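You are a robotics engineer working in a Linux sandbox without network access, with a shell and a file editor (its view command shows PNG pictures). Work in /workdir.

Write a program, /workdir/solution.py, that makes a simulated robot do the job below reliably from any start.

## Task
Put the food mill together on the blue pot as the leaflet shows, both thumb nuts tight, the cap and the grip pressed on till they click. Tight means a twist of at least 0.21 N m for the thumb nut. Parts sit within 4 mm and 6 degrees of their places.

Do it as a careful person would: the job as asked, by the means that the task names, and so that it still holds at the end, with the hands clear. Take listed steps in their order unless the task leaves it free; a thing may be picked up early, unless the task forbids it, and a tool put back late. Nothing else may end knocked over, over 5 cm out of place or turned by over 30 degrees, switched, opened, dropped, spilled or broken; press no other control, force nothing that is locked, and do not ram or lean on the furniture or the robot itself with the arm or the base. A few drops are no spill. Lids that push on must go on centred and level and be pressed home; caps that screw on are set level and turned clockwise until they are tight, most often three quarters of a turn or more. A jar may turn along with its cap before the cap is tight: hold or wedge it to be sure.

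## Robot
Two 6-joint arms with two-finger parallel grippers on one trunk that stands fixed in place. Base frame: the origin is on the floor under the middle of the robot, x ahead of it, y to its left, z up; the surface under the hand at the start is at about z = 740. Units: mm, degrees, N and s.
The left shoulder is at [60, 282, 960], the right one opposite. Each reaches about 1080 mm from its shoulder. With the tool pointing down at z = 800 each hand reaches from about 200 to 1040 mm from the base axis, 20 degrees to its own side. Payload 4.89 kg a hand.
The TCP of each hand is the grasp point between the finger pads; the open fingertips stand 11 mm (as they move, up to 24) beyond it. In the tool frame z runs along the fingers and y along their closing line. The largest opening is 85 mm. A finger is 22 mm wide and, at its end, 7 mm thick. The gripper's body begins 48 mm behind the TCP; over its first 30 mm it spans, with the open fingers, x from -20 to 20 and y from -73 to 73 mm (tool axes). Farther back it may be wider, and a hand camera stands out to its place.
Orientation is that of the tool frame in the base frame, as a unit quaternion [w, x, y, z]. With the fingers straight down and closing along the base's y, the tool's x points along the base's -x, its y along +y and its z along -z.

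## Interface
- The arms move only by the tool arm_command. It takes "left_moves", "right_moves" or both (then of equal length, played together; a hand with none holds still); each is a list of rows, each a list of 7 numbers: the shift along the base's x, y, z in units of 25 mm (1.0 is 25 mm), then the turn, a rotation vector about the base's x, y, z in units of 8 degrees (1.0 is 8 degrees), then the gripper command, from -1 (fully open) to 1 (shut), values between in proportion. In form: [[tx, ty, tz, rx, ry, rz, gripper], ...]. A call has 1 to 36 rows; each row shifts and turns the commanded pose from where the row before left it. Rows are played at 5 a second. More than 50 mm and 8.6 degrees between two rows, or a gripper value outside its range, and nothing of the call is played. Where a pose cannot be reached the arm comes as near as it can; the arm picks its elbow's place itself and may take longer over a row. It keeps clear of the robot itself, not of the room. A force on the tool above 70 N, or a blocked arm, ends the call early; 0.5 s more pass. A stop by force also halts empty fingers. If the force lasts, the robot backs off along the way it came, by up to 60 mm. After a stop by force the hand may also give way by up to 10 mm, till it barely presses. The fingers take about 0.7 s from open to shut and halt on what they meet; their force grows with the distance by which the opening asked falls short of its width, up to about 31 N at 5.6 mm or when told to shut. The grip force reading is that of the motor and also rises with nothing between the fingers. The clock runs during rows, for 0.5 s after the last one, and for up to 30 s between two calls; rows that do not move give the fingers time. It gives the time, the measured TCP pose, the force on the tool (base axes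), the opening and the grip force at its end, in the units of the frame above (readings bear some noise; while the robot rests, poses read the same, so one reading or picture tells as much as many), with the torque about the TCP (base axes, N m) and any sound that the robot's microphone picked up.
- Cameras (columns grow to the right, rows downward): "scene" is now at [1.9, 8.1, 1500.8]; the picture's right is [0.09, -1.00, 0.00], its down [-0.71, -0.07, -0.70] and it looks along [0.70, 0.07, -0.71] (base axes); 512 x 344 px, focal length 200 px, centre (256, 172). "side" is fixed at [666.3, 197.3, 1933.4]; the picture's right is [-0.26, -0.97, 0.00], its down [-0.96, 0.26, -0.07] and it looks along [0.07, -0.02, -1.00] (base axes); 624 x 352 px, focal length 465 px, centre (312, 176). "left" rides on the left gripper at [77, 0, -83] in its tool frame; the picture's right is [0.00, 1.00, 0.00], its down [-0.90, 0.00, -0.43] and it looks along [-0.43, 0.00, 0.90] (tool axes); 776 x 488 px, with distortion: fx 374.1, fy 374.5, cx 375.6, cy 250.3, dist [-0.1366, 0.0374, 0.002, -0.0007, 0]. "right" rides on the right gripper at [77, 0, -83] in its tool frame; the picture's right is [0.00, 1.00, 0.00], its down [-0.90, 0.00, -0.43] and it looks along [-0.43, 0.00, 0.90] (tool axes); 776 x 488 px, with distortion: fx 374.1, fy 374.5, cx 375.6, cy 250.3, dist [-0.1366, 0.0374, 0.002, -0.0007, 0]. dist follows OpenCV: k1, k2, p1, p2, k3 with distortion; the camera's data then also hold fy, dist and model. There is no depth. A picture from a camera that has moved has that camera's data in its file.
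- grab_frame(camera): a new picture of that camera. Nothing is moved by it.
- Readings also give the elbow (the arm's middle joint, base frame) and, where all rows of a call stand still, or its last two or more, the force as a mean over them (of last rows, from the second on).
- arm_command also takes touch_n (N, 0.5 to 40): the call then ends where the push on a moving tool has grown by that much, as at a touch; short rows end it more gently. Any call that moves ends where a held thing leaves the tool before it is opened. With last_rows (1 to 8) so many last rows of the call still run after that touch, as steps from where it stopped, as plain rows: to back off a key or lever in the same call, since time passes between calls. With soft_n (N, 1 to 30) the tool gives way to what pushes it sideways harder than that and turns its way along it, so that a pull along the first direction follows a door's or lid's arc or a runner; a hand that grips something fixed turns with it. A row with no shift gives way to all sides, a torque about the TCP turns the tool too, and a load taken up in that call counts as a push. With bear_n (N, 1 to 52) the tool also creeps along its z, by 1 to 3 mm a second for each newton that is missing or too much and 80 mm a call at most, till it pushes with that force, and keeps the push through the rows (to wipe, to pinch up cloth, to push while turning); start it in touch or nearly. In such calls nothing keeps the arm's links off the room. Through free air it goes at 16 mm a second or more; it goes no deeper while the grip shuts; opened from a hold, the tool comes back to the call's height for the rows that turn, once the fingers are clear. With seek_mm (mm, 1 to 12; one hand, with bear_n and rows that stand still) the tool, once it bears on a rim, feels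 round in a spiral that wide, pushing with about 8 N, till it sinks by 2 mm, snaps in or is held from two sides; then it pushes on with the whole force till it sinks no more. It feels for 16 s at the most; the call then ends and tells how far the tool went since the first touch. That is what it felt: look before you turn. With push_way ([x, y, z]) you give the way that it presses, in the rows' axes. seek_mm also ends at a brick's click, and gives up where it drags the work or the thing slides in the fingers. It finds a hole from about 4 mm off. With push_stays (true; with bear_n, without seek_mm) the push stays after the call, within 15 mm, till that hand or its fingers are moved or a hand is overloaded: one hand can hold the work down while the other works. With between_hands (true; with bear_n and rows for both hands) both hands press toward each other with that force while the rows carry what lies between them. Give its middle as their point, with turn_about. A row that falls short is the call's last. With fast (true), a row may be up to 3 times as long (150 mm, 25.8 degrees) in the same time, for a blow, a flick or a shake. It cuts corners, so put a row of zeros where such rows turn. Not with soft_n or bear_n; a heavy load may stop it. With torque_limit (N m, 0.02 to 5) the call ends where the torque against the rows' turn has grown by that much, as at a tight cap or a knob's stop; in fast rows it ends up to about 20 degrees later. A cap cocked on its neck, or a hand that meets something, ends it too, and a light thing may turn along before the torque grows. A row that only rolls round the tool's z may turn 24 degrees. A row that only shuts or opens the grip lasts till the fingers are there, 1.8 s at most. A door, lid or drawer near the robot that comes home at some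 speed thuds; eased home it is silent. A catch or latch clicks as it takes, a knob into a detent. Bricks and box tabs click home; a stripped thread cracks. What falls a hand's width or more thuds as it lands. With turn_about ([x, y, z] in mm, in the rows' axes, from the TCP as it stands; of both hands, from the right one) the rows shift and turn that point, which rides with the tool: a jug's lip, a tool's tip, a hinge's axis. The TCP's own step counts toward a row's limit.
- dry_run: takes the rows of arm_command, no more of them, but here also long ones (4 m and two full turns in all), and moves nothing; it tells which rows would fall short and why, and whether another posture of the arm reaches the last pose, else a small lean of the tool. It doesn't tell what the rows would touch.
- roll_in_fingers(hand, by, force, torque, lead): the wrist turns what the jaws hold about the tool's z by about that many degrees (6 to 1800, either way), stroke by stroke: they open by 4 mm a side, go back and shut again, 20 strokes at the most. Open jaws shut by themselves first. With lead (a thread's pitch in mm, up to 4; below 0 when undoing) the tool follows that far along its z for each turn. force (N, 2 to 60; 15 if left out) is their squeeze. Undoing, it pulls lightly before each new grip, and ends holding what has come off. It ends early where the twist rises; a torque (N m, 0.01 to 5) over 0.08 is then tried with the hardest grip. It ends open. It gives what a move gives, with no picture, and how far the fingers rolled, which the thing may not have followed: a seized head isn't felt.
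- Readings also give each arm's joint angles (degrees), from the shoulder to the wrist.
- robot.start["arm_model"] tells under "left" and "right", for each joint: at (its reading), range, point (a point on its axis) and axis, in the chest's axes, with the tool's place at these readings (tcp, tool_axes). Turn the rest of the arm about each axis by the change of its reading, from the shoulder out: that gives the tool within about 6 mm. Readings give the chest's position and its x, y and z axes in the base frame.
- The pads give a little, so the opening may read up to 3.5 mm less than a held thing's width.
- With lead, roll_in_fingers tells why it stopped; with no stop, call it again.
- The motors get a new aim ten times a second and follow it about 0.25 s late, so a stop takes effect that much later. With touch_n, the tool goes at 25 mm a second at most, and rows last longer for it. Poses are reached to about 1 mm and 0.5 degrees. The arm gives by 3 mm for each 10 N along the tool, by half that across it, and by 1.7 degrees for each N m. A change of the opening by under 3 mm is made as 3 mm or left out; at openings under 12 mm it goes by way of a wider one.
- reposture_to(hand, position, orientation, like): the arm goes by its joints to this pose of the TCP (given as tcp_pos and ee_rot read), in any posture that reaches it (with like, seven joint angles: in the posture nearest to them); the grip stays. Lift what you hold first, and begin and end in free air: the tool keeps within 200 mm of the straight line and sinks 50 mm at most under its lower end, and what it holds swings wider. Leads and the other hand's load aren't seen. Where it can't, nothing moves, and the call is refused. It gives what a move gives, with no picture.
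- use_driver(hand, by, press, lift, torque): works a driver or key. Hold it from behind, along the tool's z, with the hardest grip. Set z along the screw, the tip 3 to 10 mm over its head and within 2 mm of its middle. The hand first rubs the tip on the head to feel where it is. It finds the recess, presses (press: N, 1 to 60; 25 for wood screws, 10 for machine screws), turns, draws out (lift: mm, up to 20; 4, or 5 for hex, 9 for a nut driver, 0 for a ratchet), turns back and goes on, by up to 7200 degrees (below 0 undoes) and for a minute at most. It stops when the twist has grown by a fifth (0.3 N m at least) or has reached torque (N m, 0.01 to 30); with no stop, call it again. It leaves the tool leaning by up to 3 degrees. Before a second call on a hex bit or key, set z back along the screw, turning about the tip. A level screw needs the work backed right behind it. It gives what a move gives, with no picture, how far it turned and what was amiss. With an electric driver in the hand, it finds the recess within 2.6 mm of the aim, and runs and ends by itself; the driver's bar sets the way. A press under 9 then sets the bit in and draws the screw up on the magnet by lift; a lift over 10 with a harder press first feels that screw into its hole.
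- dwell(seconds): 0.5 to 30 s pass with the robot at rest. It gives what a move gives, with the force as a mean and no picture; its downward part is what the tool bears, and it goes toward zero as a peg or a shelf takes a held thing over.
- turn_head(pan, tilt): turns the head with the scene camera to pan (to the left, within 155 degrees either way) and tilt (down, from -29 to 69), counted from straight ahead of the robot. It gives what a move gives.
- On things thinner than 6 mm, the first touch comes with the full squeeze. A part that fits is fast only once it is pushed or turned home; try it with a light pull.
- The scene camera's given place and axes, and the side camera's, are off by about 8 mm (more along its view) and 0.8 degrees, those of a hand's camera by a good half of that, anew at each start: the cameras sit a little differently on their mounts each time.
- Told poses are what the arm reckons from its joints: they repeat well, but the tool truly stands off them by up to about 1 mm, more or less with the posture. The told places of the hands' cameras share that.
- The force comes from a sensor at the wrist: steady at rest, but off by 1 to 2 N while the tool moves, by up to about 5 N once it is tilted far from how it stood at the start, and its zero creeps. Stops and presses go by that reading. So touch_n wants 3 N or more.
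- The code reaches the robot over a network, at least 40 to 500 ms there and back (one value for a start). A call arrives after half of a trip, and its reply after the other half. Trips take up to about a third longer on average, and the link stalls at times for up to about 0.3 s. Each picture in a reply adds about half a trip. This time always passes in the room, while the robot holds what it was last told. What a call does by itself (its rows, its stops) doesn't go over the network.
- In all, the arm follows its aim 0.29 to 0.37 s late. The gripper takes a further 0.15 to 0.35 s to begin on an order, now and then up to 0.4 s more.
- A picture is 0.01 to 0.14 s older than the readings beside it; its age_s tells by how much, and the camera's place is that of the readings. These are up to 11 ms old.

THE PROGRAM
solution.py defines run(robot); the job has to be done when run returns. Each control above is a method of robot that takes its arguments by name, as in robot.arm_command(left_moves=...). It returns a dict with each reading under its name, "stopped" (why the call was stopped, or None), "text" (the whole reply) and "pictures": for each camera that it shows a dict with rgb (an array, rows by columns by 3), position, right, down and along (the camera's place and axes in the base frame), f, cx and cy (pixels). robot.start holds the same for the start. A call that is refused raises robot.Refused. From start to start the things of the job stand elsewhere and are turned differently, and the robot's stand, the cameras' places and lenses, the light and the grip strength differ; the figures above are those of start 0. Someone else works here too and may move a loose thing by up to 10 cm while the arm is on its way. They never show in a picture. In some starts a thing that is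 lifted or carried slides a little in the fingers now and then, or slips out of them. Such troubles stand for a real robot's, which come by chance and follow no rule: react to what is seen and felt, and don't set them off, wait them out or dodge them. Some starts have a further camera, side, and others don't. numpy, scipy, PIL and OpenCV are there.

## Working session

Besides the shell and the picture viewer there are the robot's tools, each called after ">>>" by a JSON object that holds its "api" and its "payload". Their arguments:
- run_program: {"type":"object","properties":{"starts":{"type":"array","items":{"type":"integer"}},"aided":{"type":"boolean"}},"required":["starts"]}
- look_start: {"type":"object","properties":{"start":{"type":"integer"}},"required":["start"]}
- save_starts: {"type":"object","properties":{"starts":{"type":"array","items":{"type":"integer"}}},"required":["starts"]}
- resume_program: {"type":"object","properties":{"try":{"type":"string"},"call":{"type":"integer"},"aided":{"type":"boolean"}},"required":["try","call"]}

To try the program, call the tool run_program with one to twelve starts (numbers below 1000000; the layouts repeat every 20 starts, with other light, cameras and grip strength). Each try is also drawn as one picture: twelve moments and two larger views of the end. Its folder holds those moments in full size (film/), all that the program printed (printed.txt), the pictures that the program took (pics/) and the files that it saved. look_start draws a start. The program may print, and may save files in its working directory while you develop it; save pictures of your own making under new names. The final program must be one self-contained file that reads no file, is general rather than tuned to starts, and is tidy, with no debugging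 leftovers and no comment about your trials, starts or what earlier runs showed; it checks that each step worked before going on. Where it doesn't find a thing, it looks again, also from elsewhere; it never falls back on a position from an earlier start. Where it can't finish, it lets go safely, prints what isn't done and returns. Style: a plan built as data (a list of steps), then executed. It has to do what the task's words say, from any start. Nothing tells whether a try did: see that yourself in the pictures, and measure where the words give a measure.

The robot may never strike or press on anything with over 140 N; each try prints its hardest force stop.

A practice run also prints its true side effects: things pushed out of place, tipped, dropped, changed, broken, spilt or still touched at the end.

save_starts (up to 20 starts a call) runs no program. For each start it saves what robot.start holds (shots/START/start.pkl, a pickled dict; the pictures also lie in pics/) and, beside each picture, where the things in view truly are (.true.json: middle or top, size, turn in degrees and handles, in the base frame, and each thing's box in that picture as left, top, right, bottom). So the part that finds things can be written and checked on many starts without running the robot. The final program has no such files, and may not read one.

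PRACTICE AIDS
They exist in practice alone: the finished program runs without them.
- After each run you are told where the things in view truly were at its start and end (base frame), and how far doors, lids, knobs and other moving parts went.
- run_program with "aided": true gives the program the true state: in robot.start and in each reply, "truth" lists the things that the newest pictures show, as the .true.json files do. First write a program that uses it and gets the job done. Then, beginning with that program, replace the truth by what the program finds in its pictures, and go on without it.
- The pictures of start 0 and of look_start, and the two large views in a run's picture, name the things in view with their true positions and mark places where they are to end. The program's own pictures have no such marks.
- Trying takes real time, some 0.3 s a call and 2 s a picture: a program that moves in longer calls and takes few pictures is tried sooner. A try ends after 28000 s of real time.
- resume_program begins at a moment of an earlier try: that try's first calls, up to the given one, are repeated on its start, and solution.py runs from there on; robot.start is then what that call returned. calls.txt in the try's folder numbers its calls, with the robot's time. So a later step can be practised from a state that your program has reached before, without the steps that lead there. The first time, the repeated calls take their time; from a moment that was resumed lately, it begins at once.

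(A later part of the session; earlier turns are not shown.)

```bash
cd /workdir; cat src/50_hand.py src/60_plan.py
```

```text
# ----------------------------------------------------------------------------------------------
# The arms
# ----------------------------------------------------------------------------------------------

DOWN = turn(y=180)
OPENINGS = (0.0, 8.8, 19.2, 29.2, 42.4, 64.4, OPEN)
GRIPPER_ORDERS = (1.0, 0.8, 0.55, 0.3, 0.0, -0.5, -1.0)
STRETCH = 806.0         # how far a wrist is taken from its shoulder at the most


class Setback(Exception):
    """Something did not go as planned."""


def tool_at(x, y, z, yaw=0.0):
    """The tool pointing down; with no yaw its camera is on the robot's side."""
    return shift(x, y, z) @ turn(z=yaw) @ DOWN


def between(start, end, pace, pivot=np.eye(4), long_way=False):
    """Poses from one to another, in steps that fit a row. The frame `pivot`, given in the tool's,
    goes straight, and as much of the turn as can be is made about the vertical."""
    a, b = start @ pivot, end @ pivot
    _, _, z, w = Rotation.from_matrix(b[:3, :3] @ a[:3, :3].T).as_quat()
    spin = wrap(2 * math.degrees(math.atan2(z, w)))
    spin -= math.copysign(360, spin) * long_way
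    rest = offset(a, turn(z=-spin) @ b)[3:]
    way = b[:3, 3] - a[:3, 3]
    angle = math.hypot(spin, np.linalg.norm(rest))
    length = np.linalg.norm(way) + math.radians(angle) * np.linalg.norm(pivot[:3, 3])
    count = max(1, math.ceil(max(length / pace, angle / 8)))
    return [nudged(nudged(a, np.r_[way, rest] * k / count), np.r_[0, 0, 0, 0, 0, spin * k / count])
            @ inv(pivot) for k in range(1, count + 1)]


def thinned(poses, pace):
    """As few of the poses after the first as keep the steps within a row."""
    rows = [poses[0]]
    for pose, following in zip(poses[1:], poses[2:]):
        step = offset(rows[-1], following)
        if np.linalg.norm(step[:3]) > pace or np.linalg.norm(step[3:]) > 8:
            rows.append(pose)
    return [*rows[1:], poses[-1]]


def leg(start, end, pace):
    return between(start, end, pace) if np.abs(offset(start, end)).max() > 0.1 else []


class Hand:
    """One arm: its readings, the pose that it was last told (`aim`), its camera and its load."""

    def __init__(self, robot, name):
        self.robot, self.name = robot, name
        self.side = 1 if name == "left" else -1
        self.base = np.array([60.0, 420.0 * self.side, 960.0])
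        self.home = tool_at(500, 470 * self.side, 1100)
        self.mount = TOLD_MOUNT
        self.load, self.hold = None, np.eye(4)      # the thing held, and its pose in the tool's frame
        self.heard = ""
        self.snags = []     # grasps at which the open fingers met something
        self.read(robot.start)
        self.aim, self.opening = self.pose, OPEN

    def read(self, reply):
        w, x, y, z = reply[self.name + "_ee_rot"]
        self.pose = shift(*reply[self.name + "_tcp_pos"])
        self.pose[:3, :3] = Rotation.from_quat([x, y, z, w]).as_matrix()
        self.width = float(np.clip(reply[self.name + "_width"], 0, OPEN))
        self.stopped = reply.get("stopped") or ""
        self.heard += " ".join(line for line in reply.get("text", "").splitlines() if line.startswith("heard"))

    def wrist(self, tools):
        """For poses of the tool: the centres of the wrist's three joints, from the tool toward
        the forearm, and the angle of the last joint."""
        right, left, ahead, place = np.moveaxis(np.asarray(tools)[..., :3, :], -1, 0)
        last = place - 242.1 * ahead
        x, y, _ = np.moveaxis(last - self.base, -1, 0)
        bearing = np.arctan2(y, x) + self.side * np.arcsin(134.2 / np.maximum(np.hypot(x, y), 135.0))
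        across = np.stack([-np.sin(bearing), np.cos(bearing), 0 * bearing], -1)
        link = unit(np.cross(ahead, across))
        roll = np.degrees(np.arctan2((link * left).sum(-1), -(link * right).sum(-1)))
        middle = last - 100.0 * link
        return (last, middle, middle + 134.2 * self.side * across), roll

    def stretch(self, tools):
        return np.linalg.norm(self.wrist(tools)[0][2] - self.base, axis=-1)

    def spare(self, tools):
        """By how many mm the arm could stretch further at these poses; below 0 if it can't."""
        stretch, roll = self.stretch(tools), self.wrist(tools)[1]
        return np.min([STRETCH - stretch, stretch - 250, 10 * (165 - np.abs(roll))], 0)

    def drawn_in(self, tools):
        """The poses, each shifted toward the shoulder as far as the arm's length demands."""
        tools = np.array(tools)
        for _ in range(3):
            arm = self.wrist(tools)[0][2] - self.base
            beyond = np.maximum(np.linalg.norm(arm, axis=-1) - STRETCH + 1, 0)
            tools[..., :2, 3] -= beyond[..., None] * unit(arm[..., :2])
        return tools

    def balls(self, tools, carried):
        """For each pose: the balls `carried`, given in the tool's frame, and those of the arm."""
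        tools = np.asarray(tools)
        joints, _ = self.wrist(tools)
        forearm = [joints[2] + share * (self.base - joints[2]) for share in (0.1, 0.2, 0.3, 0.4)]
        centres = np.einsum("nij,kj->nki", tools[:, :3, :3], carried[:, :3]) + tools[:, None, :3, 3]
        centres = np.concatenate([centres, np.stack([*joints, *forearm], 1)], 1)
        return centres, np.r_[carried[:, 3], [62.0] * 3, [50.0] * 4]

    def play(self, poses, opening=None, **options):
        """Runs through the poses, a row each. Tells whether a touch that was asked for ended that."""
        self.opening = self.opening if opening is None else opening
        order = float(np.interp(self.opening, OPENINGS, GRIPPER_ORDERS))
        for first in range(0, len(poses), 36):
            path, before = [self.aim, *poses[first:first + 36]], self.pose
            rows = [[*map(float, offset(a, b) / [25, 25, 25, 8, 8, 8]), order]
                    for a, b in zip(path, path[1:])]
            self.read(self.robot.arm_command(**{self.name + "_moves": rows}, **options))
            cut_short = self.stopped or "bear_n" in options
            self.aim = nudged(self.aim, offset(before, self.pose)) if cut_short else path[-1]
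            if self.load is not None and (self.width < 1.0 or "left the tool" in self.stopped):
                load, self.load = self.load, None
                load.pose, load.lost = self.pose @ self.hold, True
                load.pose = raised(load.pose, TABLE - load.foot(load.pose))
                raise Setback(f"the {load.name} slipped out of the fingers")
            if self.stopped and not options:
                raise Setback(self.stopped)
            if self.stopped:
                return True
        return False

    def move(self, goal, pace=40.0, **options):
        return self.play(between(self.aim, goal, pace), **options)

    def feel_to(self, goal, near=10.0):
        """Moves toward a pose until the tool meets something, slowly for the last `near` mm."""
        way = offset(goal, self.aim)
        length = np.linalg.norm(way[:3])
        if length > near + 2 and self.move(nudged(goal, way * near / length), pace=5, touch_n=5):
            return True
        return self.move(goal, pace=1.5, touch_n=4)

    def set_fingers(self, opening):
        self.play([self.aim] * 3, opening)

    def look(self):
        """A picture. Later moves count from the pose that it was taken at."""
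        view = View(self.robot.grab_frame(camera=self.name)["pictures"][self.name], self, self.width)
        self.aim = view.tool
        return view


# ----------------------------------------------------------------------------------------------
# Planning grasps, ways through the air and stops on the table
# ----------------------------------------------------------------------------------------------

class Pinch(NamedTuple):
    """Where a part can be held: on both sides of a line along the z of the frame `at`."""
    low: float
    high: float
    width: float
    round: bool = True      # if not, the fingers have to close along that frame's y
    floor: float = -1e3     # the height in that frame that the fingers have to stay above
    at: np.ndarray = np.eye(4)


def by_faces(half, height):
    """A pinch on a part's top and bottom."""
    return Pinch(-half, half, height, round=False, at=shift(z=height / 2) @ turn(x=90) @ turn(y=90))


PINCHES = {
    "disc": [Pinch(8, 20, 12, floor=5.5)], "sweeper": [Pinch(62, 89, 10)], "spring": [Pinch(17, 28, 19, floor=16)],
    "collar": [Pinch(0, 11, 28)], "bar": [Pinch(0, 10, 24, round=False)], "nut": [Pinch(6, 16, 30)],
    "crank": [Pinch(0, 16, 24, round=False), Pinch(12, 36, 8, floor=12, at=shift(70))],
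    "cap": [Pinch(2, 15, 22)], "grip": [Pinch(30, 40, 31)],
}
MAKESHIFTS = {      # further pinches, for a part that has fallen awkwardly
    "spring": [Pinch(0, 28, 19)], "collar": [by_faces(10, 11.3)], "bar": [by_faces(10, 16)],
    "nut": [by_faces(7, 17)], "crank": [by_faces(10, 16), Pinch(0, 9, 17, round=False, at=shift(42))],
    "cap": [by_faces(4, 19)], "grip": [Pinch(2, 26, 24), by_faces(4, 46)],
}
SQUARE = Pinch(94, 106, 6.7, round=False, floor=95)     # of the sweeper, above the bar
RIMS = {        # a wall's radius and height where it is held, its slope, and the bearings clear of handles
    "bowl": (93.6, 70, 20, [quarter + a for quarter in range(0, 360, 90) for a in (28, 45, 62)]),
    "pot": (88, 72, 0, [half + a for half in (0, 180) for a in range(45, 136, 15)]),
}
TILTS = (0, 15, -15, 25, -25, 35, -35, 45, -45)
MARGIN = 4.0            # the least gap between a hand or its load and anything else
CLEARANCE = 22.0        # the gap that they keep on their way, where there is room for it
HOVER = shift(z=-70)    # where the tool looks from, and comes from, when it takes or leaves a thing


class Grasp(NamedTuple):
    tool: np.ndarray    # in the thing's frame
    width: float
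    tilt: float
    play: float = 20.0  # by how much wider the fingers are opened for it
    margin: float = MARGIN

    @property
    def opening(self):
        return self.width + self.play


class Carry(NamedTuple):
    hand: Hand
    grasp: Grasp
    goal: np.ndarray


def fingertips(pinch, tool, floors):
    """Where the fingertips best cover a pinch and stay above some planes, as a shift from `tool`."""
    places = np.mgrid[-10:11, 0:1, -12:21].reshape(3, -1).T
    line = apply(inv(tool), [(0, 0, z) for z in np.linspace(pinch.low, pinch.high, 12)])
    inside = np.minimum(11 - np.abs(line[:, 0] - places[:, :1]), places[:, 2:] - line[:, 2])
    cover = np.clip(inside / 4, 0, 1).mean(1) * (pinch.high - pinch.low)
    corners = [(10 * x, (pinch.width / 2 + 10) * y, 0) for x in SIDES for y in SIDES]
    cover *= (apply(tool, places[:, None] + corners) @ floors[:, :3].T + floors[:, 3] >= 0).all((1, 2))
    best = np.argmax(cover - 0.05 * np.linalg.norm(places, axis=1))
    return places[best] if cover[best] > 2.5 else None


def pinch_grasps(thing, pinch, pose, goal, tilts, slant=0.2):
    """The grasps at a pinch whose closing line rises by no more than `slant` at either pose."""
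    now, then = pose @ pinch.at, goal @ pinch.at
    up, up_then = now[2, :3], then[2, :3]
    floors = np.array([(*up, now[2, 3] - thing.foot(pose) - 1.9), (0, 0, 1, -pinch.floor),
                       (*up_then, then[2, 3] - thing.foot(goal) - 1.9)])
    leaning = up if 10 < lean(now) < 170 else up_then
    yaws = math.degrees(math.atan2(leaning[1], leaning[0])) + np.arange(0, 360, 15) if pinch.round else (0, 180)
    body, knuckles = cKDTree(thing.cloud), hand_balls(pinch.width)[hand_balls(pinch.width)[:, 3] > 9]
    for yaw, tilt in itertools.product(yaws, tilts):
        closing = turn(z=yaw)[:3, 1]
        if max(abs(closing @ up), abs(closing @ up_then)) > slant:
            continue
        tool = shift(z=(pinch.low + pinch.high) / 2)
        tool[:3, 1], tool[:3, 2] = closing, unit(closing * (closing @ up) - up)
        tool[:3, 0] = np.cross(closing, tool[:3, 2])
        tool = tool @ turn(y=tilt)
        tilt_then = lean(then @ tool @ DOWN)
        if tilt_then < 75 and (tips := fingertips(pinch, tool, floors)) is not None:
            tool = pinch.at @ tool @ shift(*tips) @ shift(z=-tip_reach(pinch.width))
            if (body.query(apply(tool, knuckles[:, :3]))[0] > knuckles[:, 3]).all():
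                yield Grasp(tool, pinch.width, max(abs(tilt), tilt_then))


def grasps_of(thing, pose=np.eye(4), goal=np.eye(4), tilts=(0,), pinches=None):
    """The ways to hold a thing that lies as at `pose` and is to lie as at `goal`. The fingers
    close level, and the tool may tilt about their closing line."""
    if thing.kind in RIMS:
        radius, height, slope, bearings = RIMS[thing.kind]
        return [Grasp(turn(z=bearing - 90) @ shift(0, radius, height) @ turn(x=-slope) @ turn(z=flip)
                      @ DOWN @ shift(z=14 - tip_reach(4.0)), 4.0, 0)
                for bearing in bearings for flip in (0, 180)]
    choices = (list(pinch_grasps(thing, pinch, pose, goal, tilts)) for pinch in pinches or PINCHES[thing.kind])
    return next(filter(None, choices), [])


def makeshift_grasps(thing):
    """Every hold on a thing as it lies, also with the hand askew and with little room to spare."""
    if thing.kind in RIMS:
        return grasps_of(thing)
    return [grasp._replace(play=play, margin=play / 8)
            for pinch in PINCHES[thing.kind] + MAKESHIFTS.get(thing.kind, []) for play in (16, 9)
            for grasp in pinch_grasps(thing, pinch, thing.pose, thing.pose, TILTS, slant=0.75)]


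def righted(thing, grasp):
    """The thing on the table, as nearly upright as a hand with this grasp can hold it."""
    poses = [turn(x=roll) @ turn(y=pitch) for roll in range(-180, 180, 10) for pitch in range(-80, 81, 10)]
    pose = min((pose for pose in poses if lean(pose @ grasp.tool @ DOWN) < 66),
               key=lambda pose: lean(pose) + 2 * thing.size * abs(pose[2, 0]) * (thing.kind in ("bar", "crank")))
    balls = hand_balls(grasp.width + 20)
    lowest = (apply(pose @ grasp.tool, balls[:, :3])[:, 2] - balls[:, 3] - 2).min()
    return raised(pose, TABLE - min(thing.foot(pose), lowest))


def load_balls(thing, hold):
    points = apply(hold, thing.cloud[::1 + len(thing.cloud) // 250])
    return np.c_[points, np.full(len(points), 2.0 + thing.size / 40)]


class Space:
    """The room that some things, each at a pose, leave to a hand."""

    def __init__(self, standing):
        points = np.vstack([(0, 0, 0), *[apply(pose, thing.cloud) for thing, pose in standing]])
        self.tree = cKDTree(points)
        bare = np.ones((500, 600), bool)
        bare[self.cells(points)] = False
        self.bare = 4.0 * ndimage.distance_transform_edt(bare)

    @staticmethod
    def cells(points):
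        return tuple(np.moveaxis(np.clip((points[..., :2] + [0, 1000]) / 4, 0, [499, 599]).astype(int), -1, 0))

    def room(self, points):
        """How far, seen from above, the nearest of the points is from the things."""
        return self.bare[self.cells(points)].min(-1)

    def gaps(self, hand, tools, carried):
        """For each pose: how near hand, load and arm come to the things, and the wrist to the table."""
        centres, radii = hand.balls(tools, carried)
        gaps = self.tree.query(centres, distance_upper_bound=120)[0] - radii
        heights = (centres[..., 2] - radii - TABLE)[:, radii > 9]
        return np.minimum(gaps.min(1), 4 * heights.min(1))

    def comfort(self, hand, tool, grasp):
        """A merit for a grasp at a pose, below 0 if the hand can't go there and leave again."""
        way = np.array([tool, *between(tool, tool @ HOVER, 18.0)])
        spare, way = hand.spare(way), hand.drawn_in(way)
        if min(*spare[:3], *hand.spare(way)) < 0:
            return -1.0
        above = [raised(way[-1], height) for height in (30, 60, 90)]
        gap = self.gaps(hand, [*way, *above], hand_balls(grasp.opening)).min() - grasp.margin
        if gap < 0:
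            return -1.0
        roll = abs(hand.wrist(tool)[1])
        snags = sum(np.abs(offset(snag, tool)).max() < 20 for snag in hand.snags)
        return 100 + 2 * min(gap, 15) + min(*spare, 25) - 0.8 * grasp.tilt - 0.15 * roll - 35 * snags

    def takes(self, pose, grasps, hands):
        """The hands and grasps with which a thing at a pose can be taken, each with its merit."""
        rated = [(self.comfort(hand, pose @ grasp.tool, grasp), hand, grasp) for hand in hands for grasp in grasps]
        return sorted((take for take in rated if take[0] > 0), key=lambda take: -take[0])

    def over(self, hand, track, carried, margin):
        """The poses of a track, lifted till they clear the things, with ramps between; or None."""
        count = np.arange(len(track))
        heights, tried = track[:, 2, 3].copy(), np.zeros(len(track))
        while heights.max() < 1160:
            track[:, 2, 3] = heights = (heights - 24.0 * np.abs(count - count[:, None])).max(1)
            poses, tight = hand.drawn_in(track), heights != tried
            tight[tight] = self.gaps(hand, poses[tight], carried) < margin
            if not tight.any():
                return poses
            heights, tried = heights + 6.0 * tight, heights
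        return None

    def way(self, hand, goal, clearance):
        """A clear path of the hand to a pose, or None. A load stays as low as the things allow."""
        load, pace, pivot = hand.load, 40.0, np.eye(4)
        bare = carried = hand_balls(hand.opening if load is None else round(hand.width))
        if load is not None:
            carried, pace, pivot = np.vstack([bare, load_balls(load, hand.hold)]), 25.0, hand.hold
        least = min(MARGIN, self.gaps(hand, [hand.aim, goal], bare).min() - 2)
        starts = hand.aim, hand.drawn_in(hand.aim @ HOVER)
        for margin, start, long_way in itertools.product((clearance, MARGIN), starts, (False, True)):
            track = np.array([start, *between(start, goal, 12.0, pivot, long_way)])
            if load is None:
                track[:, 2, 3] = max(start[2, 3], goal[2, 3])
            else:
                track[:, 2, 3] += [TABLE + clearance - load.foot(tool @ hand.hold) for tool in track]
                track[[0, -1], 2, 3] = np.maximum(track[[0, -1], 2, 3], (start[2, 3], goal[2, 3]))
            if (track := self.over(hand, track, carried, margin)) is not None:
                path = np.array([*leg(hand.aim, start, pace / 2), *leg(start, track[0], pace / 2),
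                                 *thinned(track, pace), *leg(track[-1], goal, pace / 2)])
                if hand.spare(path).min() > -6 and self.gaps(hand, path, bare).min() >= least:
                    return list(path)
        return None


class Router:
    """Finds the carries that bring a thing from the table to one of its seats, by way of free
    spots. `now` is the space around it, `later` the same with the mill where it is going to be."""

    def __init__(self, thing, hands, now, later, table, seats, height):
        self.thing, self.hands, self.now, self.later = thing, hands, now, later
        self.rests = [rest for rest in thing.rests
                      if lean(rest) < lean(thing.pose) + 5 and not 10 < lean(rest) < 80]
        self.endings = list(self.ways_to_seat(np.array(seats), height))
        self.spots = self.free_spots(table)
        able = np.zeros(len(self.spots), bool)
        for _, carry in self.endings:
            able |= carry.hand.spare(self.spots @ carry.grasp.tool @ HOVER) > 10
        self.last_spots = self.spots[able & (self.spots[:, 2, 2] > 0.99)]
        off_centre = np.linalg.norm(self.spots[:, :2, 3] - [650, 100], axis=1)
        self.first_spots = self.spots[np.argsort(off_centre, kind="stable")][::7]

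    def ways_to_seat(self, seats, height):
        """For each untilted grasp of the first hand: the best seat that it serves, with a merit."""
        hand = self.hands[0]
        for grasp in grasps_of(self.thing):
            tools = np.stack([shift(z=above) @ seats @ grasp.tool for above in (10, height)], 1)
            spare = hand.spare(tools).min(1)
            merit = np.minimum(spare, 25) - 0.2 * np.abs(hand.wrist(tools[:, 0])[1])
            for k in sorted(np.flatnonzero(spare > 0), key=lambda k: -merit[k]):
                if self.later.gaps(hand, tools[k], hand_balls(grasp.opening)).min() > MARGIN:
                    yield merit[k], Carry(hand, grasp, seats[k])
                    break

    def free_spots(self, table):
        """Poses with the thing's feet inside the sides `table`, the roomy and near ones first."""
        thing, spots = self.thing, []
        places = np.mgrid[500:1000:25, -400:800:25].reshape(2, -1).T + thing.pose[:2, 3] % 25
        for rest, yaw in itertools.product(self.rests, range(0, 360, 30)):
            pose = turn(z=yaw) @ rest
            points = apply(pose, thing.cloud)
            feet, outline = points[points[:, 2] < TABLE + 4, :2], points[::1 + len(points) // 300, :2]
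            inside = places[(places @ table[:, :2].T + (feet @ table[:, :2].T).max(0) + table[:, 2] < 0).all(1)]
            room = self.later.room(inside[:, None] + outline)
            cost = np.linalg.norm(inside - thing.pose[:2, 3], axis=1) - 4 * room.clip(0, 60)
            spots += [(c, shift(*place) @ pose) for c, place, r in zip(cost, inside, room) if r > 15]
        return np.array([pose for _, pose in sorted(spots, key=lambda spot: spot[0])]).reshape(-1, 4, 4)

    def straight(self, pose):
        """The best single carry from a pose to a seat, or None."""
        rated = [(comfort + merit, carry) for merit, carry in self.endings if lean(pose) < 10
                 if (comfort := self.later.comfort(carry.hand, pose @ carry.grasp.tool, carry.grasp)) > 0]
        return [max(rated, key=lambda option: option[0])[1]] if rated else None

    def stops(self, pose, spots):
        """Carries from a pose, one to each of the spots that can be served."""
        takes, able = [], []
        for rest in self.rests:
            alike = np.isclose(spots[:, 2], rest[2]).all(1)
            grasps = grasps_of(self.thing, pose, rest, TILTS) if alike.any() else []
            for _, hand, grasp in self.now.takes(pose, grasps, self.hands):
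                takes.append((hand, grasp))
                able.append(alike & (hand.spare(spots @ grasp.tool) > 15))
        for spot, row in zip(spots, np.transpose(able)):
            for hand, grasp in itertools.islice(itertools.compress(takes, row), 6):
                if self.now.comfort(hand, spot @ grasp.tool, grasp) > 0:
                    yield Carry(hand, grasp, spot)
                    break

    def route(self, pose, stops):
        """The carries from a pose to a seat with so many stops, or None."""
        if stops == 0:
            return self.straight(pose)
        spots = self.last_spots if stops == 1 else self.first_spots
        for carry in itertools.islice(self.stops(pose, spots), 60):
            if rest := self.route(carry.goal, stops - 1):
                return [carry, *rest]
        return None

    def shortest(self, least_stops=0):
        counts = range(least_stops, 3) if self.endings and self.thing.on_table() else ()
        return next(filter(None, (self.route(self.thing.pose, stops) for stops in counts)), None)

    def rescue(self):
        """A carry for a thing that no route starts from, to a free spot; or None."""
        thing, rated = self.thing, []
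        for merit, hand, grasp in self.now.takes(thing.pose, makeshift_grasps(thing), self.hands):
            tool = thing.pose @ grasp.tool
            way = [apply(pose @ inv(grasp.tool), thing.cloud) for pose in between(tool, tool @ HOVER, 5.0)[5:]]
            if self.now.tree.query(np.vstack(way))[0].min() > 3:
                pose = righted(thing, grasp)
                rated.append((merit + grasp.play - lean(pose), hand, grasp, pose))
        spots = [spot for spot in self.first_spots if lean(spot) < 1]
        spots.sort(key=lambda spot: -min(self.later.room(apply(spot, thing.cloud)), 50))
        for _, hand, grasp, pose in sorted(rated, key=lambda option: -option[0])[:12]:
            for spot in spots[:300]:
                goal = raised(spot, -spot[2, 3]) @ pose
                if self.now.comfort(hand, goal @ grasp.tool, grasp._replace(play=20, margin=MARGIN)) > 0:
                    return Carry(hand, grasp, goal)
        return None
```

```bash
cd /workdir; sed -n 1,300p src/70_work.py
```

```text
# ----------------------------------------------------------------------------------------------
# The work at the table
# ----------------------------------------------------------------------------------------------

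class Seat(NamedTuple):
    """Where a part belongs, and three heights above that place."""
    onto: str
    place: np.ndarray   # in the frame of the part that it goes onto
    rest: float         # where its weight alone leaves it
    entry: float        # where it first meets the mill
    clear: float        # from where the camera sees past it
    droop: float = 0.0  # by how many degrees its far end hangs until the cap holds it


SEATS = {
    "bowl": Seat("pot", shift(z=48.5), 0, 36, 55),
    "disc": Seat("bowl", shift(z=3.5), 0, 8, 90),
    "sweeper": Seat("disc", shift(z=2.8), 0, 20, 90),
    "spring": Seat("sweeper", shift(z=34.2), 0, 83, 97),
    "collar": Seat("sweeper", shift(z=62.2), 0, 55, 72),
    "bar": Seat("bowl", shift(z=80), 0, 44, 58),
    "first nut": Seat("bowl", shift(-110, 0, 90), 6.3, 11, 33),
    "second nut": Seat("bowl", shift(110, 0, 90), 6.3, 11, 33),
    "crank": Seat("sweeper", shift(z=90.2), 0.6, 26, 43, droop=4.6),
    "grip": Seat("crank", shift(70, 0, 9.3), 2, 27, 46),
    "cap": Seat("sweeper", shift(z=106.6), 1.4, 11, 31),
}
SURVEY = (      # x, y, z and yaw of the left hand; the right hand takes the mirror image
    (570, 420, 1100, 0), (770, 480, 1100, 25), (770, 230, 1090, -25), (590, 170, 1100, 0))
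SECOND_SURVEY = ((680, 560, 1040, 40), (800, 380, 1040, 70), (720, 150, 1040, -70), (540, 260, 1040, -30))
AREA = (440, -560), (1150, 900)
TWIST, PITCH = 0.32, 1.0    # to what torque the nuts are tightened, in N m, and their thread
PUSHES = (8, 15, 22, 30, 38, 45, 52)    # the forces with which a click is tried for, in N


class Bench:
    """The two hands, what they know of the things, and what they can do with them."""

    def __init__(self, robot):
        self.robot = robot
        self.left, self.right = self.hands = [Hand(robot, "left"), Hand(robot, "right")]
        self.named = {name: Thing(name) for name in ("leaflet", "pot", *SEATS)}
        self.things = list(self.named.values())
        self.pot, self.bowl = self.named["pot"], self.named["bowl"]
        self.mill = [self.pot]      # what has been put together so far
        self.ready = False          # whether it stands within reach, with room around it
        self.table = None           # the sides of an area that is surely on the table

    @property
    def base(self):
        """The part by which the mill is known in pictures: the pot, until the bowl covers it."""
        return self.mill[:2][-1]

    def nearest(self, pose):
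        return self.left if pose[1, 3] > 0 else self.right

    def of_kind(self, *kinds):
        return [thing for thing in self.things if thing.kind in kinds]

    def loose(self):
        return [thing for thing in self.things[1:] if thing not in self.mill]

    def coming(self):
        """The part that goes on next."""
        return next((self.named[name] for name in SEATS if self.named[name] not in self.mill), None)

    def seat(self, part):
        return self.named[SEATS[part.name].onto].pose @ SEATS[part.name].place

    def settled(self, part):
        """Where a part lies when it has just been put on."""
        return self.seat(part) @ shift(z=SEATS[part.name].rest) @ turn(y=SEATS[part.name].droop)

    def move_part(self, part, pose):
        """Notes a new pose of a part of the mill; what sits on it goes along."""
        for rider in self.mill[1:]:
            if SEATS[rider.name].onto == part.name:
                self.move_part(rider, pose @ inv(part.pose) @ rider.pose)
        part.pose = pose

    # Looking

    def tour(self, stations):
        """Pictures of the whole table from high above it."""
        views = []
        for hand in self.hands:
            for x, y, z, yaw in stations:
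                self.travel(hand, tool_at(x, y * hand.side, z, yaw * hand.side), OPEN)
                views.append(hand.look())
        return views

    def circle(self, hand, pose, yaws, back=0.0, height=1000.0):
        """Pictures of a place from several sides."""
        views = []
        for yaw in yaws:
            station = np.array([tool_at(*pose[:2, 3], height, yaw) @ shift(back)])
            self.travel(hand, self.space().over(hand, station, hand_balls(OPEN), CLEARANCE)[0], OPEN)
            views.append(hand.look())
        return views

    def survey(self):
        """Finds all things, and how the cameras sit."""
        views, leaflet = [], self.named["leaflet"]
        for stations in (SURVEY, SECOND_SURVEY):
            views += self.tour(stations)
            for hand in self.hands:
                seat_camera(hand, [view for view in views if view.hand is hand])
            for thing in self.things:
                thing.pose, thing.lost = None, True
            Chart(views, *AREA, 4.0).find(self.of_kind("pot", "bowl", "bar"), self.things)
            calibrate(self.hands, views, leaflet.others(self.things), (10, 6, 4, 2.5, 1.5))
            coarse = Chart(views, AREA[0], np.add(AREA[1], 250), 8.0)
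            coarse.find_leaflet(leaflet)
            self.table = coarse.table_sides(25.0)
            for cell, size in ((3.0, 60), (2.0, 0)):
                wanted = [thing for thing in self.things[1:] if thing.lost and thing.span > size]
                Chart(views, *AREA, cell).find(wanted, self.things, every_rest=stations is SECOND_SURVEY)
            calibrate(self.hands, views, leaflet.others(self.things), (2.5, 1.5))
            if not (missing := [thing.name for thing in self.things if thing.lost]):
                return
        raise Setback("not found: " + ", ".join(missing))

    def look_for(self, thing):
        """Finds a lost thing: around its last place first, then all over the table."""
        hand, last = self.nearest(thing.pose), thing.pose
        company = [other for other in self.things if thing is not self.base or other not in self.mill]
        views = self.circle(hand, last, (-60, 0, 60))
        thing.searches += 1
        if thing is self.coming() and apart(last, self.pot.pose) < 200:
            self.admit(thing, views)
        if thing.lost:
            thing.pose = last
            Chart(views, last[:2, 3] - 220, last[:2, 3] + 220, 2.0).find([thing], company, every_rest=True)
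        if thing.lost and thing is not self.base:
            self.look_into(thing, min(thing.others([self.pot, self.bowl]), key=lambda pot: apart(pot.pose, last)))
        for stations in (SURVEY, SECOND_SURVEY):
            if thing.lost:
                views += self.tour(stations)
                Chart(views, *AREA, 2.0).find([thing], company, every_rest=True)
        if thing.lost:
            raise Setback(f"the {thing.name} is nowhere to be seen")
        if len(thing.rests) > 1 and thing.on_table():
            self.examine(thing)
        thing.false_alarms += apart(last, thing.pose) < 8

    def look_into(self, thing, vessel):
        """Seeks a thing that may have fallen into or onto the pot or the bowl."""
        views = self.circle(self.left, vessel.pose, (-110, -37, 37, 110), back=15)
        if vessel in self.mill and self.base is not thing:
            self.follow(self.base, views, (3, 3, 0.5, 0, 0, 3))
        others = [other for other in thing.others(self.things) if not other.lost]
        middle, reach = vessel.pose[:2, 3], 110 + thing.size / 2
        chart = Chart([view.without(others) for view in views], middle - reach, middle + reach,
                      max(2.0, thing.size / 25))
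        sightings = [thing.sighting(pose, views, self.things, (4, 4, 5, 8, 8, 8), by_colour=0.3)
                     for pose in chart.matches_aloft(thing, 30)]
        merit, pose = max(sightings, key=lambda sighting: sighting[0])
        if merit > 0.45:
            thing.pose, thing.lost = pose, False

    def examine(self, thing):
        """Tells from close by which way up a thing lies."""
        middle = shift(*apply(thing.pose, thing.middle))
        views = self.circle(self.nearest(middle), middle, (-75, 0, 75), back=60, height=890 + thing.size)
        sightings = [thing.sighting(guess, views, self.things) for guess in thing.guesses()]
        merit, pose = max(sightings, key=lambda sighting: sighting[0])
        if merit > SURE:
            thing.pose = pose

    def find_mill(self):
        base, before = self.base, self.base.pose
        base.rests = [shift(z=before[2, 3])]
        self.look_for(base)
        change, base.pose = base.pose @ inv(before), before
        self.move_part(self.pot, change @ self.pot.pose)

    def confirm(self, thing, view):
        """Refines the place of a thing from a close view."""
        merit, pose = thing.sighting(thing.pose, [view], self.things)
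        if merit < UNMOVED.get(thing.kind, 0.4) * 0.75 ** thing.false_alarms or apart(pose, thing.pose) > 12:
            thing.lost = True
            raise Setback(f"the {thing.name} is not where it was")
        self.move_part(thing, pose)

    def look_at_load(self, hand, view):
        """Measures how the load sits in the fingers: as it was taken, unless it clearly has slid."""
        load, pose = hand.load, view.tool @ hand.hold
        if load.kind in RIMS:
            about, slacks = shift(*view.tool[:3, 3]), [(1, 1, 1, 1.5, 1.5, 3), (3, 3, 3, 4, 4, 6)]
        else:
            about, slacks = view.tool, [(0.5, 0.3, 0.7, 0.3, 0.5, 0.3), (1.5, 0.3, 3, 0.5, 3, 1), (4, 0.3, 5, 0.5, 8, 1)]
        fits = [fit(load.solids, pose, [view], slack, about=about) for slack in slacks]
        pose, support = fits[np.argmax([support - 0.08 * k for k, (_, support) in enumerate(fits)])]
        if support < 0.45:
            raise Setback(f"the {load.name} has shifted in the fingers")
        hand.hold = inv(view.tool) @ pose

    def follow(self, part, views, slack, screens=()):
        """Refits a part of the mill."""
        screens = [*part.screens(self.things, part.pose), *screens]
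        pose, support = fit(part.solids, part.pose, views, slack, screens)
        if support < SURE:
            self.base.lost, self.ready = True, False
            raise Setback(f"the {part.name} is not where it was")
        self.move_part(part, pose)

    def inspect(self, yaws=(-55, 55), back=70):
        """Two views of the mill, in which the bowl is found anew."""
        views = self.circle(self.left, self.pot.pose, yaws, back)
        if self.bowl in self.mill:
            self.follow(self.bowl, views, (3, 3, 0.5, 0, 0, 3))
        return views

    def sits(self, part, views, due):
        """Does a part lie at the pose that is due? Wherever it is seen near it, that is noted."""
        slack = (1.5, 1.5, 3, 1.5, 1.5, 3 * (part.kind in SYMMETRY))
        merit, pose = part.sighting(due, views, self.things, slack)
        miss, part.lost = offset(due, pose), merit < 0.45
        right = not part.lost and miss[2] < 3.2 and (np.abs(miss) < (4.5, 4.5, 5.5, 4, 4, 6)).all()
        self.move_part(part, nudged(due, miss * (1, 1, 0, 0, 0, 1)) if right else pose)
        return right

    def admit(self, part, views):
        """Counts a part to the mill if it sits in its place, fast or not yet, and only then."""
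        self.mill = [other for other in self.mill if other is not part]
        if self.sits(part, views, self.settled(part)) or self.sits(part, views, self.seat(part)):
            self.mill.append(part)

    # Moving

    def space(self, *without):
        return Space([(thing, thing.pose) for thing in self.things
                      if thing not in without and thing.pose is not None])

    def travel(self, hand, goal, opening=None, clearance=CLEARANCE):
        """Takes a hand through free air, once the other one is out of its way."""
        for other in self.hands:
            if other is not hand and apart(other.aim, other.home) > 20:
                self.go(other, other.home)
        hand.opening = hand.opening if opening is None else opening
        self.go(hand, goal, clearance)

    def go(self, hand, goal, clearance=CLEARANCE):
        path = self.space(hand.load).way(hand, goal, clearance)
        if path is None:
            raise Setback("no clear way")
        hand.play(path)

    def best_grasp(self, thing, change=np.eye(4)):
        """The left hand's best hold on a part of the mill, both before and after a change of pose."""
        space = self.space(thing, self.bowl, *self.of_kind("bar", "crank") * (thing.kind != "pot"))
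        grasps = grasps_of(thing, pinches=[SQUARE] if thing.kind == "sweeper" else None)
        rated = [(min(merit, space.comfort(hand, change @ thing.pose @ grasp.tool, grasp)), grasp)
                 for merit, hand, grasp in space.takes(thing.pose, grasps, [self.left])]
        merit, grasp = max(rated, key=lambda pair: pair[0], default=(-1, None))
        if merit < 0:
            raise Setback(f"no hold on the {thing.name}")
        return grasp

    def reach_for(self, thing, hand, grasp):
        """Brings the open fingers around a thing."""
        self.travel(hand, hand.drawn_in(thing.pose @ grasp.tool @ HOVER), grasp.opening)
        self.confirm(thing, hand.look())
        tool = thing.pose @ grasp.tool
        hand.move(hand.drawn_in(tool @ shift(z=-55)))
        hand.aim = hand.pose
        if hand.move(tool, pace=5, touch_n=6):
            hand.snags.append(tool)
            raise Setback(f"the fingers met something at the {thing.name}")

    def close_on(self, thing, hand, grasp):
        self.reach_for(thing, hand, grasp)
        hand.set_fingers(0.0)
        if abs(hand.width - grasp.width + 1) > 4 or hand.width < 1.0:
            raise Setback(f"the fingers missed the {thing.name}")

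    def take(self, thing, hand, grasp):
        self.close_on(thing, hand, grasp)
        hand.load, hand.hold = thing, inv(grasp.tool)
        if thing.berth is None or thing.on_table():
            thing.berth = thing.pose
        thing.pose = thing.berth

    def back_off(self, hand):
        hand.move(hand.drawn_in(hand.aim @ HOVER), pace=15)

    def let_go(self, hand):
        hand.load = None
        hand.set_fingers(min(round(hand.width) + 18.0, OPEN))
        self.back_off(hand)

    def set_down(self, hand, goal, clearance=CLEARANCE):
        """Lowers the load onto the table at a pose, and lets go of it."""
        tool = goal @ inv(hand.hold)
        self.travel(hand, hand.drawn_in(raised(tool, clearance)), clearance=clearance)
        hand.feel_to(raised(tool, -5), near=12)
        hand.load.pose = goal
        self.let_go(hand)
```

```bash
cd /workdir; sed -n 300,600p src/70_work.py; cat src/80_run.py
```

```text
        self.let_go(hand)

    def ferry(self, thing, carry):
        self.take(thing, carry.hand, carry.grasp)
        self.set_down(carry.hand, carry.goal)

    def rescue(self, thing, carry):
        """Gets a thing out of an awkward place and leaves it to settle on the table."""
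        hand = carry.hand
        self.take(thing, hand, carry.grasp)
        thing.pose = thing.berth = carry.goal
        if hand.move(hand.drawn_in(hand.aim @ HOVER), pace=5, touch_n=12):
            hand.snags.append(hand.aim)
            hand.load, thing.lost, thing.pose = None, True, hand.pose @ hand.hold
            raise Setback(f"the {thing.name} is caught")
        self.set_down(hand, carry.goal)
        thing.lost = True
        self.look_for(thing)

    def drag(self, thing, change, ease=0.0):
        """Slides the mill by one of its parts. A pull upward by `ease` mm takes weight off it."""
        hand, grasp = self.left, self.best_grasp(thing, change)
        end = change @ thing.pose @ grasp.tool
        self.close_on(thing, hand, grasp)
        start = hand.aim = hand.pose
        path = between(raised(start, ease), raised(end, ease), 4.0, inv(grasp.tool))
        hand.play([raised(start, ease), *path, path[-1], end])
        self.let_go(hand)

    def recover(self):
        """Empties the hands and takes them up. A load goes back to where it came from."""
        for hand in self.hands:
            if hand.load is not None:
                hand.load.lost = True
                self.set_down(hand, hand.load.pose, clearance=55.0)
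            elif hand.opening == 0 and hand.width > 1:
                self.let_go(hand)
            elif hand.pose[2, 3] < 990:
                self.back_off(hand)

    # Getting ready

    def planned(self, change):
        """Where the parts of the mill will be after a change of the pot's pose."""
        poses = {part.name: change @ part.pose for part in self.mill}
        for name, seat in SEATS.items():
            poses.setdefault(name, poses[seat.onto] @ seat.place)
        return poses

    def router(self, part, change=np.eye(4)):
        poses = self.planned(change)
        standing = [(other, other.pose) for other in part.others(self.things)]
        coming = [(other, poses[other.name]) for other in (self.pot, self.bowl) if other is not part]
        seats = [poses[part.name] @ turn(z=yaw) for yaw in range(0, 360, SYMMETRY.get(part.kind, 30))]
        return Router(part, self.hands, Space(standing), Space(standing + coming), self.table, seats,
                      SEATS[part.name].clear)

    def within_reach(self):
        """The least change of the pot's pose after which the left hand reaches every seat."""
        fixed = self.space(*self.mill, *[part for part in self.loose() if part.kind not in ("bowl", "sweeper")])
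        holds = {name: shift(z=seat.clear) @ grasps_of(self.named[name])[0].tool
                 for name, seat in SEATS.items() if name != "bowl"}
        steps = itertools.product(range(-150, 151, 10), range(-150, 151, 10), range(-20, 21, 10))
        for x, y, yaw in sorted(steps, key=lambda step: math.hypot(step[0], step[1], 1.2 * step[2])):
            change = nudged(self.pot.pose, np.array([x, y, 0, 0, 0, yaw])) @ inv(self.pot.pose)
            poses = self.planned(change)
            spare = STRETCH - self.left.stretch([poses[name] @ tool for name, tool in holds.items()]).max()
            if spare > (10 if x or y or yaw else 4):
                mill = np.vstack([apply(poses[thing.name], thing.cloud) for thing in (self.pot, self.bowl)])
                if fixed.tree.query(mill)[0].min() > 10:
                    return change
        raise Setback("no place for the pot within reach")

    def put_aside(self, part, change=np.eye(4)):
        """Takes a part to a free spot; if it is hemmed in, its nearest neighbour instead."""
        around = Space([(part, part.pose)])
        near = {other: around.room(apply(other.pose, other.cloud)) for other in self.loose() if other is not part}
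        for thing in [part, *sorted((other for other in near if near[other] < 50), key=near.get)]:
            if thing.lost:
                self.look_for(thing)
            router = self.router(thing, change)
            if route := router.shortest(least_stops=1):
                return self.ferry(thing, route[0])
            if carry := router.rescue():
                return self.rescue(thing, carry)
        raise Setback(f"no way to take the {part.name}")

    def make_room(self):
        """Takes parts aside that the mill would cover or shut in, and draws the pot within reach."""
        for _ in range(3):
            if self.base.lost:
                self.find_mill()
            if self.base is self.pot and self.pot.pose[0, 1] < 0:       # its y points away from the robot
                self.pot.pose = self.pot.pose @ turn(z=180)
            change = self.within_reach()
            site = self.planned(change)
            mill = Space([(self.pot, pose) for pose in between(site["pot"], self.pot.pose, 15.0)]
                         + [(self.pot, site["pot"]), (self.bowl, site["bowl"])])
            for part, _ in itertools.product(self.loose(), range(2)):
                if part.lost:
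                    self.look_for(part)
                room = mill.room(apply(part.pose, part.cloud)) if part not in (self.bowl, *self.mill) else 100
                if room < 15 or room < 60 and not self.router(part, change).straight(part.pose):
                    self.put_aside(part, change)
            if np.allclose(change, np.eye(4)):
                self.ready = True
                return
            self.drag(self.base, change)
            self.move_part(self.pot, site["pot"])
            self.base.lost = True
        raise Setback("the pot does not come within reach")

    # Putting together

    def bring(self, part):
        """Fetches a part, over stops on the table if need be, to above its seat."""
        for _ in range(6):
            route = self.router(part).shortest()
            if route is None:
                self.put_aside(part)
            elif len(route) > 1:
                self.ferry(part, route[0])
            else:
                hand, grasp, seat = route[0]
                self.take(part, hand, grasp)
                self.travel(hand, seat @ shift(z=SEATS[part.name].clear) @ grasp.tool)
                same = inv(seat) @ self.seat(part)      # a turn that leaves the part as it is
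                hand.hold = hand.hold @ same
                part.pose = part.berth = part.berth @ same
                return
        raise Setback(f"no way to bring the {part.name} to its place")

    def line_up(self, part):
        """Looks at the load and at the mill. Returns the pose of the tool with the load seated."""
        hand, guide = self.left, self.named[SEATS[part.name].onto]
        view = hand.look()
        self.look_at_load(hand, view)
        held = [(part.solids, view.tool @ hand.hold)]
        self.follow(self.base, [view], (3, 3, 0.5, 0, 0, 1.5), held)
        if guide is not self.base:
            self.follow(guide, [view], (0.7, 0.7, 0, 0.3, 0.3, 2 * (guide.kind in SYMMETRY)), held)
        return self.seat(part) @ inv(hand.hold)

    def lower(self, part):
        """Lowers the load till it rests; where it lands on a rim, it feels for the hole."""
        hand, seat, tool = self.left, SEATS[part.name], self.line_up(part)
        axis, well_on = self.seat(part)[:3, 2], seat.rest + min((seat.entry - seat.rest) / 2, 7)
        hand.move(shift(*axis * (seat.entry + 6)) @ tool, pace=5, touch_n=8)
        hand.aim, goal = hand.pose, shift(*axis * (seat.rest - 3)) @ tool
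        for _ in range(3):
            hand.move(goal, pace=2, touch_n=5)
            if offset(tool, hand.aim)[:3] @ axis < well_on:
                return
            hand.play([hand.aim] * 2, bear_n=8, seek_mm=4)
            goal = shift(*axis * min(offset(hand.aim, goal)[:3] @ axis, -1)) @ hand.aim
        raise Setback(f"the {part.name} does not go on")

    def place(self, name):
        """Puts a part on, unless it is in its place already, and sees that it sits there."""
        part = self.named[name]
        if not self.ready:
            self.make_room()
        if part.lost:
            self.mill = [other for other in self.mill if other is not part]
            self.look_for(part)
        if part not in self.mill:
            self.bring(part)
            self.left.heard = ""
            self.lower(part)
            part.pose, part.lost = self.settled(part), True
            self.let_go(self.left)
            self.admit(part, self.inspect())
        if part not in self.mill:
            raise Setback(f"the {name} does not sit right")

    def tighten(self, name):
        nut, hand = self.named[name], self.left
        self.place(name)
        self.reach_for(nut, hand, self.best_grasp(nut))
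        for _ in range(5):
            hand.read(self.robot.roll_in_fingers(hand=hand.name, by=1800, torque=TWIST, lead=PITCH))
            hand.aim, hand.opening = hand.pose, hand.width
            if hand.stopped:
                break
        tight = "twist" in hand.stopped
        self.back_off(hand)
        views = self.inspect()
        if not (tight and self.sits(nut, views, self.seat(nut))):
            self.admit(nut, views)
            raise Setback(f"the {name} does not get tight")

    def press(self, name):
        """Pushes on a part with the shut fingers, harder and harder, until it clicks."""
        part, hand = self.named[name], self.left
        self.place(name)
        top = apply(part.pose, [0, 0, part.cloud[:, 2].max()])
        tool = raised(tool_at(*top), tip_reach(0.0))
        self.travel(hand, raised(tool, 20), 0.0)
        hand.aim = hand.pose
        hand.feel_to(raised(tool, -6), near=12)
        for force in PUSHES:
            hand.play([hand.aim] * 6, bear_n=force)
            if clicked := "snap" in hand.heard or "click" in hand.heard:
                break
        self.back_off(hand)
        if not clicked:
            self.admit(part, self.inspect())
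            raise Setback(f"the {name} does not click")

    def true_up(self):
        """Centres the bowl on the pot, its lugs over the handles, by the bar that is fast on it."""
        for limit in (1.2, 1.5, 2, 3):
            views = self.inspect((-90, 90), back=120)
            guess = shift(*offset(self.pot.pose, self.bowl.pose)[:2]) @ self.pot.pose
            screens = self.pot.screens(self.things, guess)
            self.pot.pose = fit(self.pot.solids, guess, views, (2, 2, 0, 0, 0, 3), screens)[0]
            x, y, *_, yaw = offset(self.bowl.pose, self.seat(self.bowl))
            if max(math.hypot(x, y), abs(yaw)) < limit:
                return
            goal = nudged(self.bowl.pose, np.array([x, y, 0, 0, 0, yaw]))
            self.drag(self.named["bar"], goal @ inv(self.bowl.pose), ease=2.0)
            self.move_part(self.bowl, goal)
        raise Setback("the bowl does not stay centred on the pot")

    def turn_straight(self, name):
        """Turns the sweeper by its square, so that the crank will lie along the bar."""
        part = self.named[name]
        for _ in range(3):
            self.follow(part, self.inspect(), (0.7, 0.7, 0, 0.3, 0.3, 4))
            yaw = offset(part.pose, self.seat(part))[5]
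            if abs(yaw) < 2.5:
                return
            goal = part.pose @ turn(z=yaw)
            self.drag(part, goal @ inv(part.pose))
            self.move_part(part, goal)

    def look_over(self):
        """A last look at the parts on top."""
        views = self.inspect()
        for part in self.of_kind("nut", "crank", "grip", "cap"):
            if not self.sits(part, views, self.seat(part)):
                raise Setback(f"the {part.name} does not sit right")

    def stand_clear(self):
        for hand in self.hands:
            self.go(hand, hand.home)


# ----------------------------------------------------------------------------------------------
# The plan
# ----------------------------------------------------------------------------------------------

PLAN = [
    ("survey",),
    ("make_room",),
    ("place", "bowl"),
    ("place", "disc"),
    ("place", "sweeper"),
    ("place", "spring"),
    ("place", "collar"),
    ("place", "bar"),
    ("place", "first nut"),
    ("tighten", "first nut"),
    ("place", "second nut"),
    ("tighten", "second nut"),
    ("true_up",),
    ("turn_straight", "sweeper"),
    ("place", "crank"),
    ("place", "grip"),
    ("press", "grip"),      # before the cap, which this push would lever off again
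    ("place", "cap"),
    ("press", "cap"),
    ("look_over",),
    ("stand_clear",),
]
TRIES = 10


def carry_out(bench, action, *parts):
    """Tries a step until it works. Returns None, or what went wrong the last time."""
    trouble = None
    for _ in range(TRIES):
        try:
            if trouble:
                bench.recover()
            return getattr(bench, action)(*parts)
        except (Setback, bench.robot.Refused) as setback:
            trouble = str(setback)
    return trouble


def run(robot):
    bench = Bench(robot)
    for number, step in enumerate(PLAN):
        if trouble := carry_out(bench, *step):
            carry_out(bench, "recover")
            carry_out(bench, "stand_clear")
            print(f"Stopped, as {trouble}. Not done:", "; ".join(map(" ".join, PLAN[number:-1])))
            return
    print("The food mill is put together.")
```

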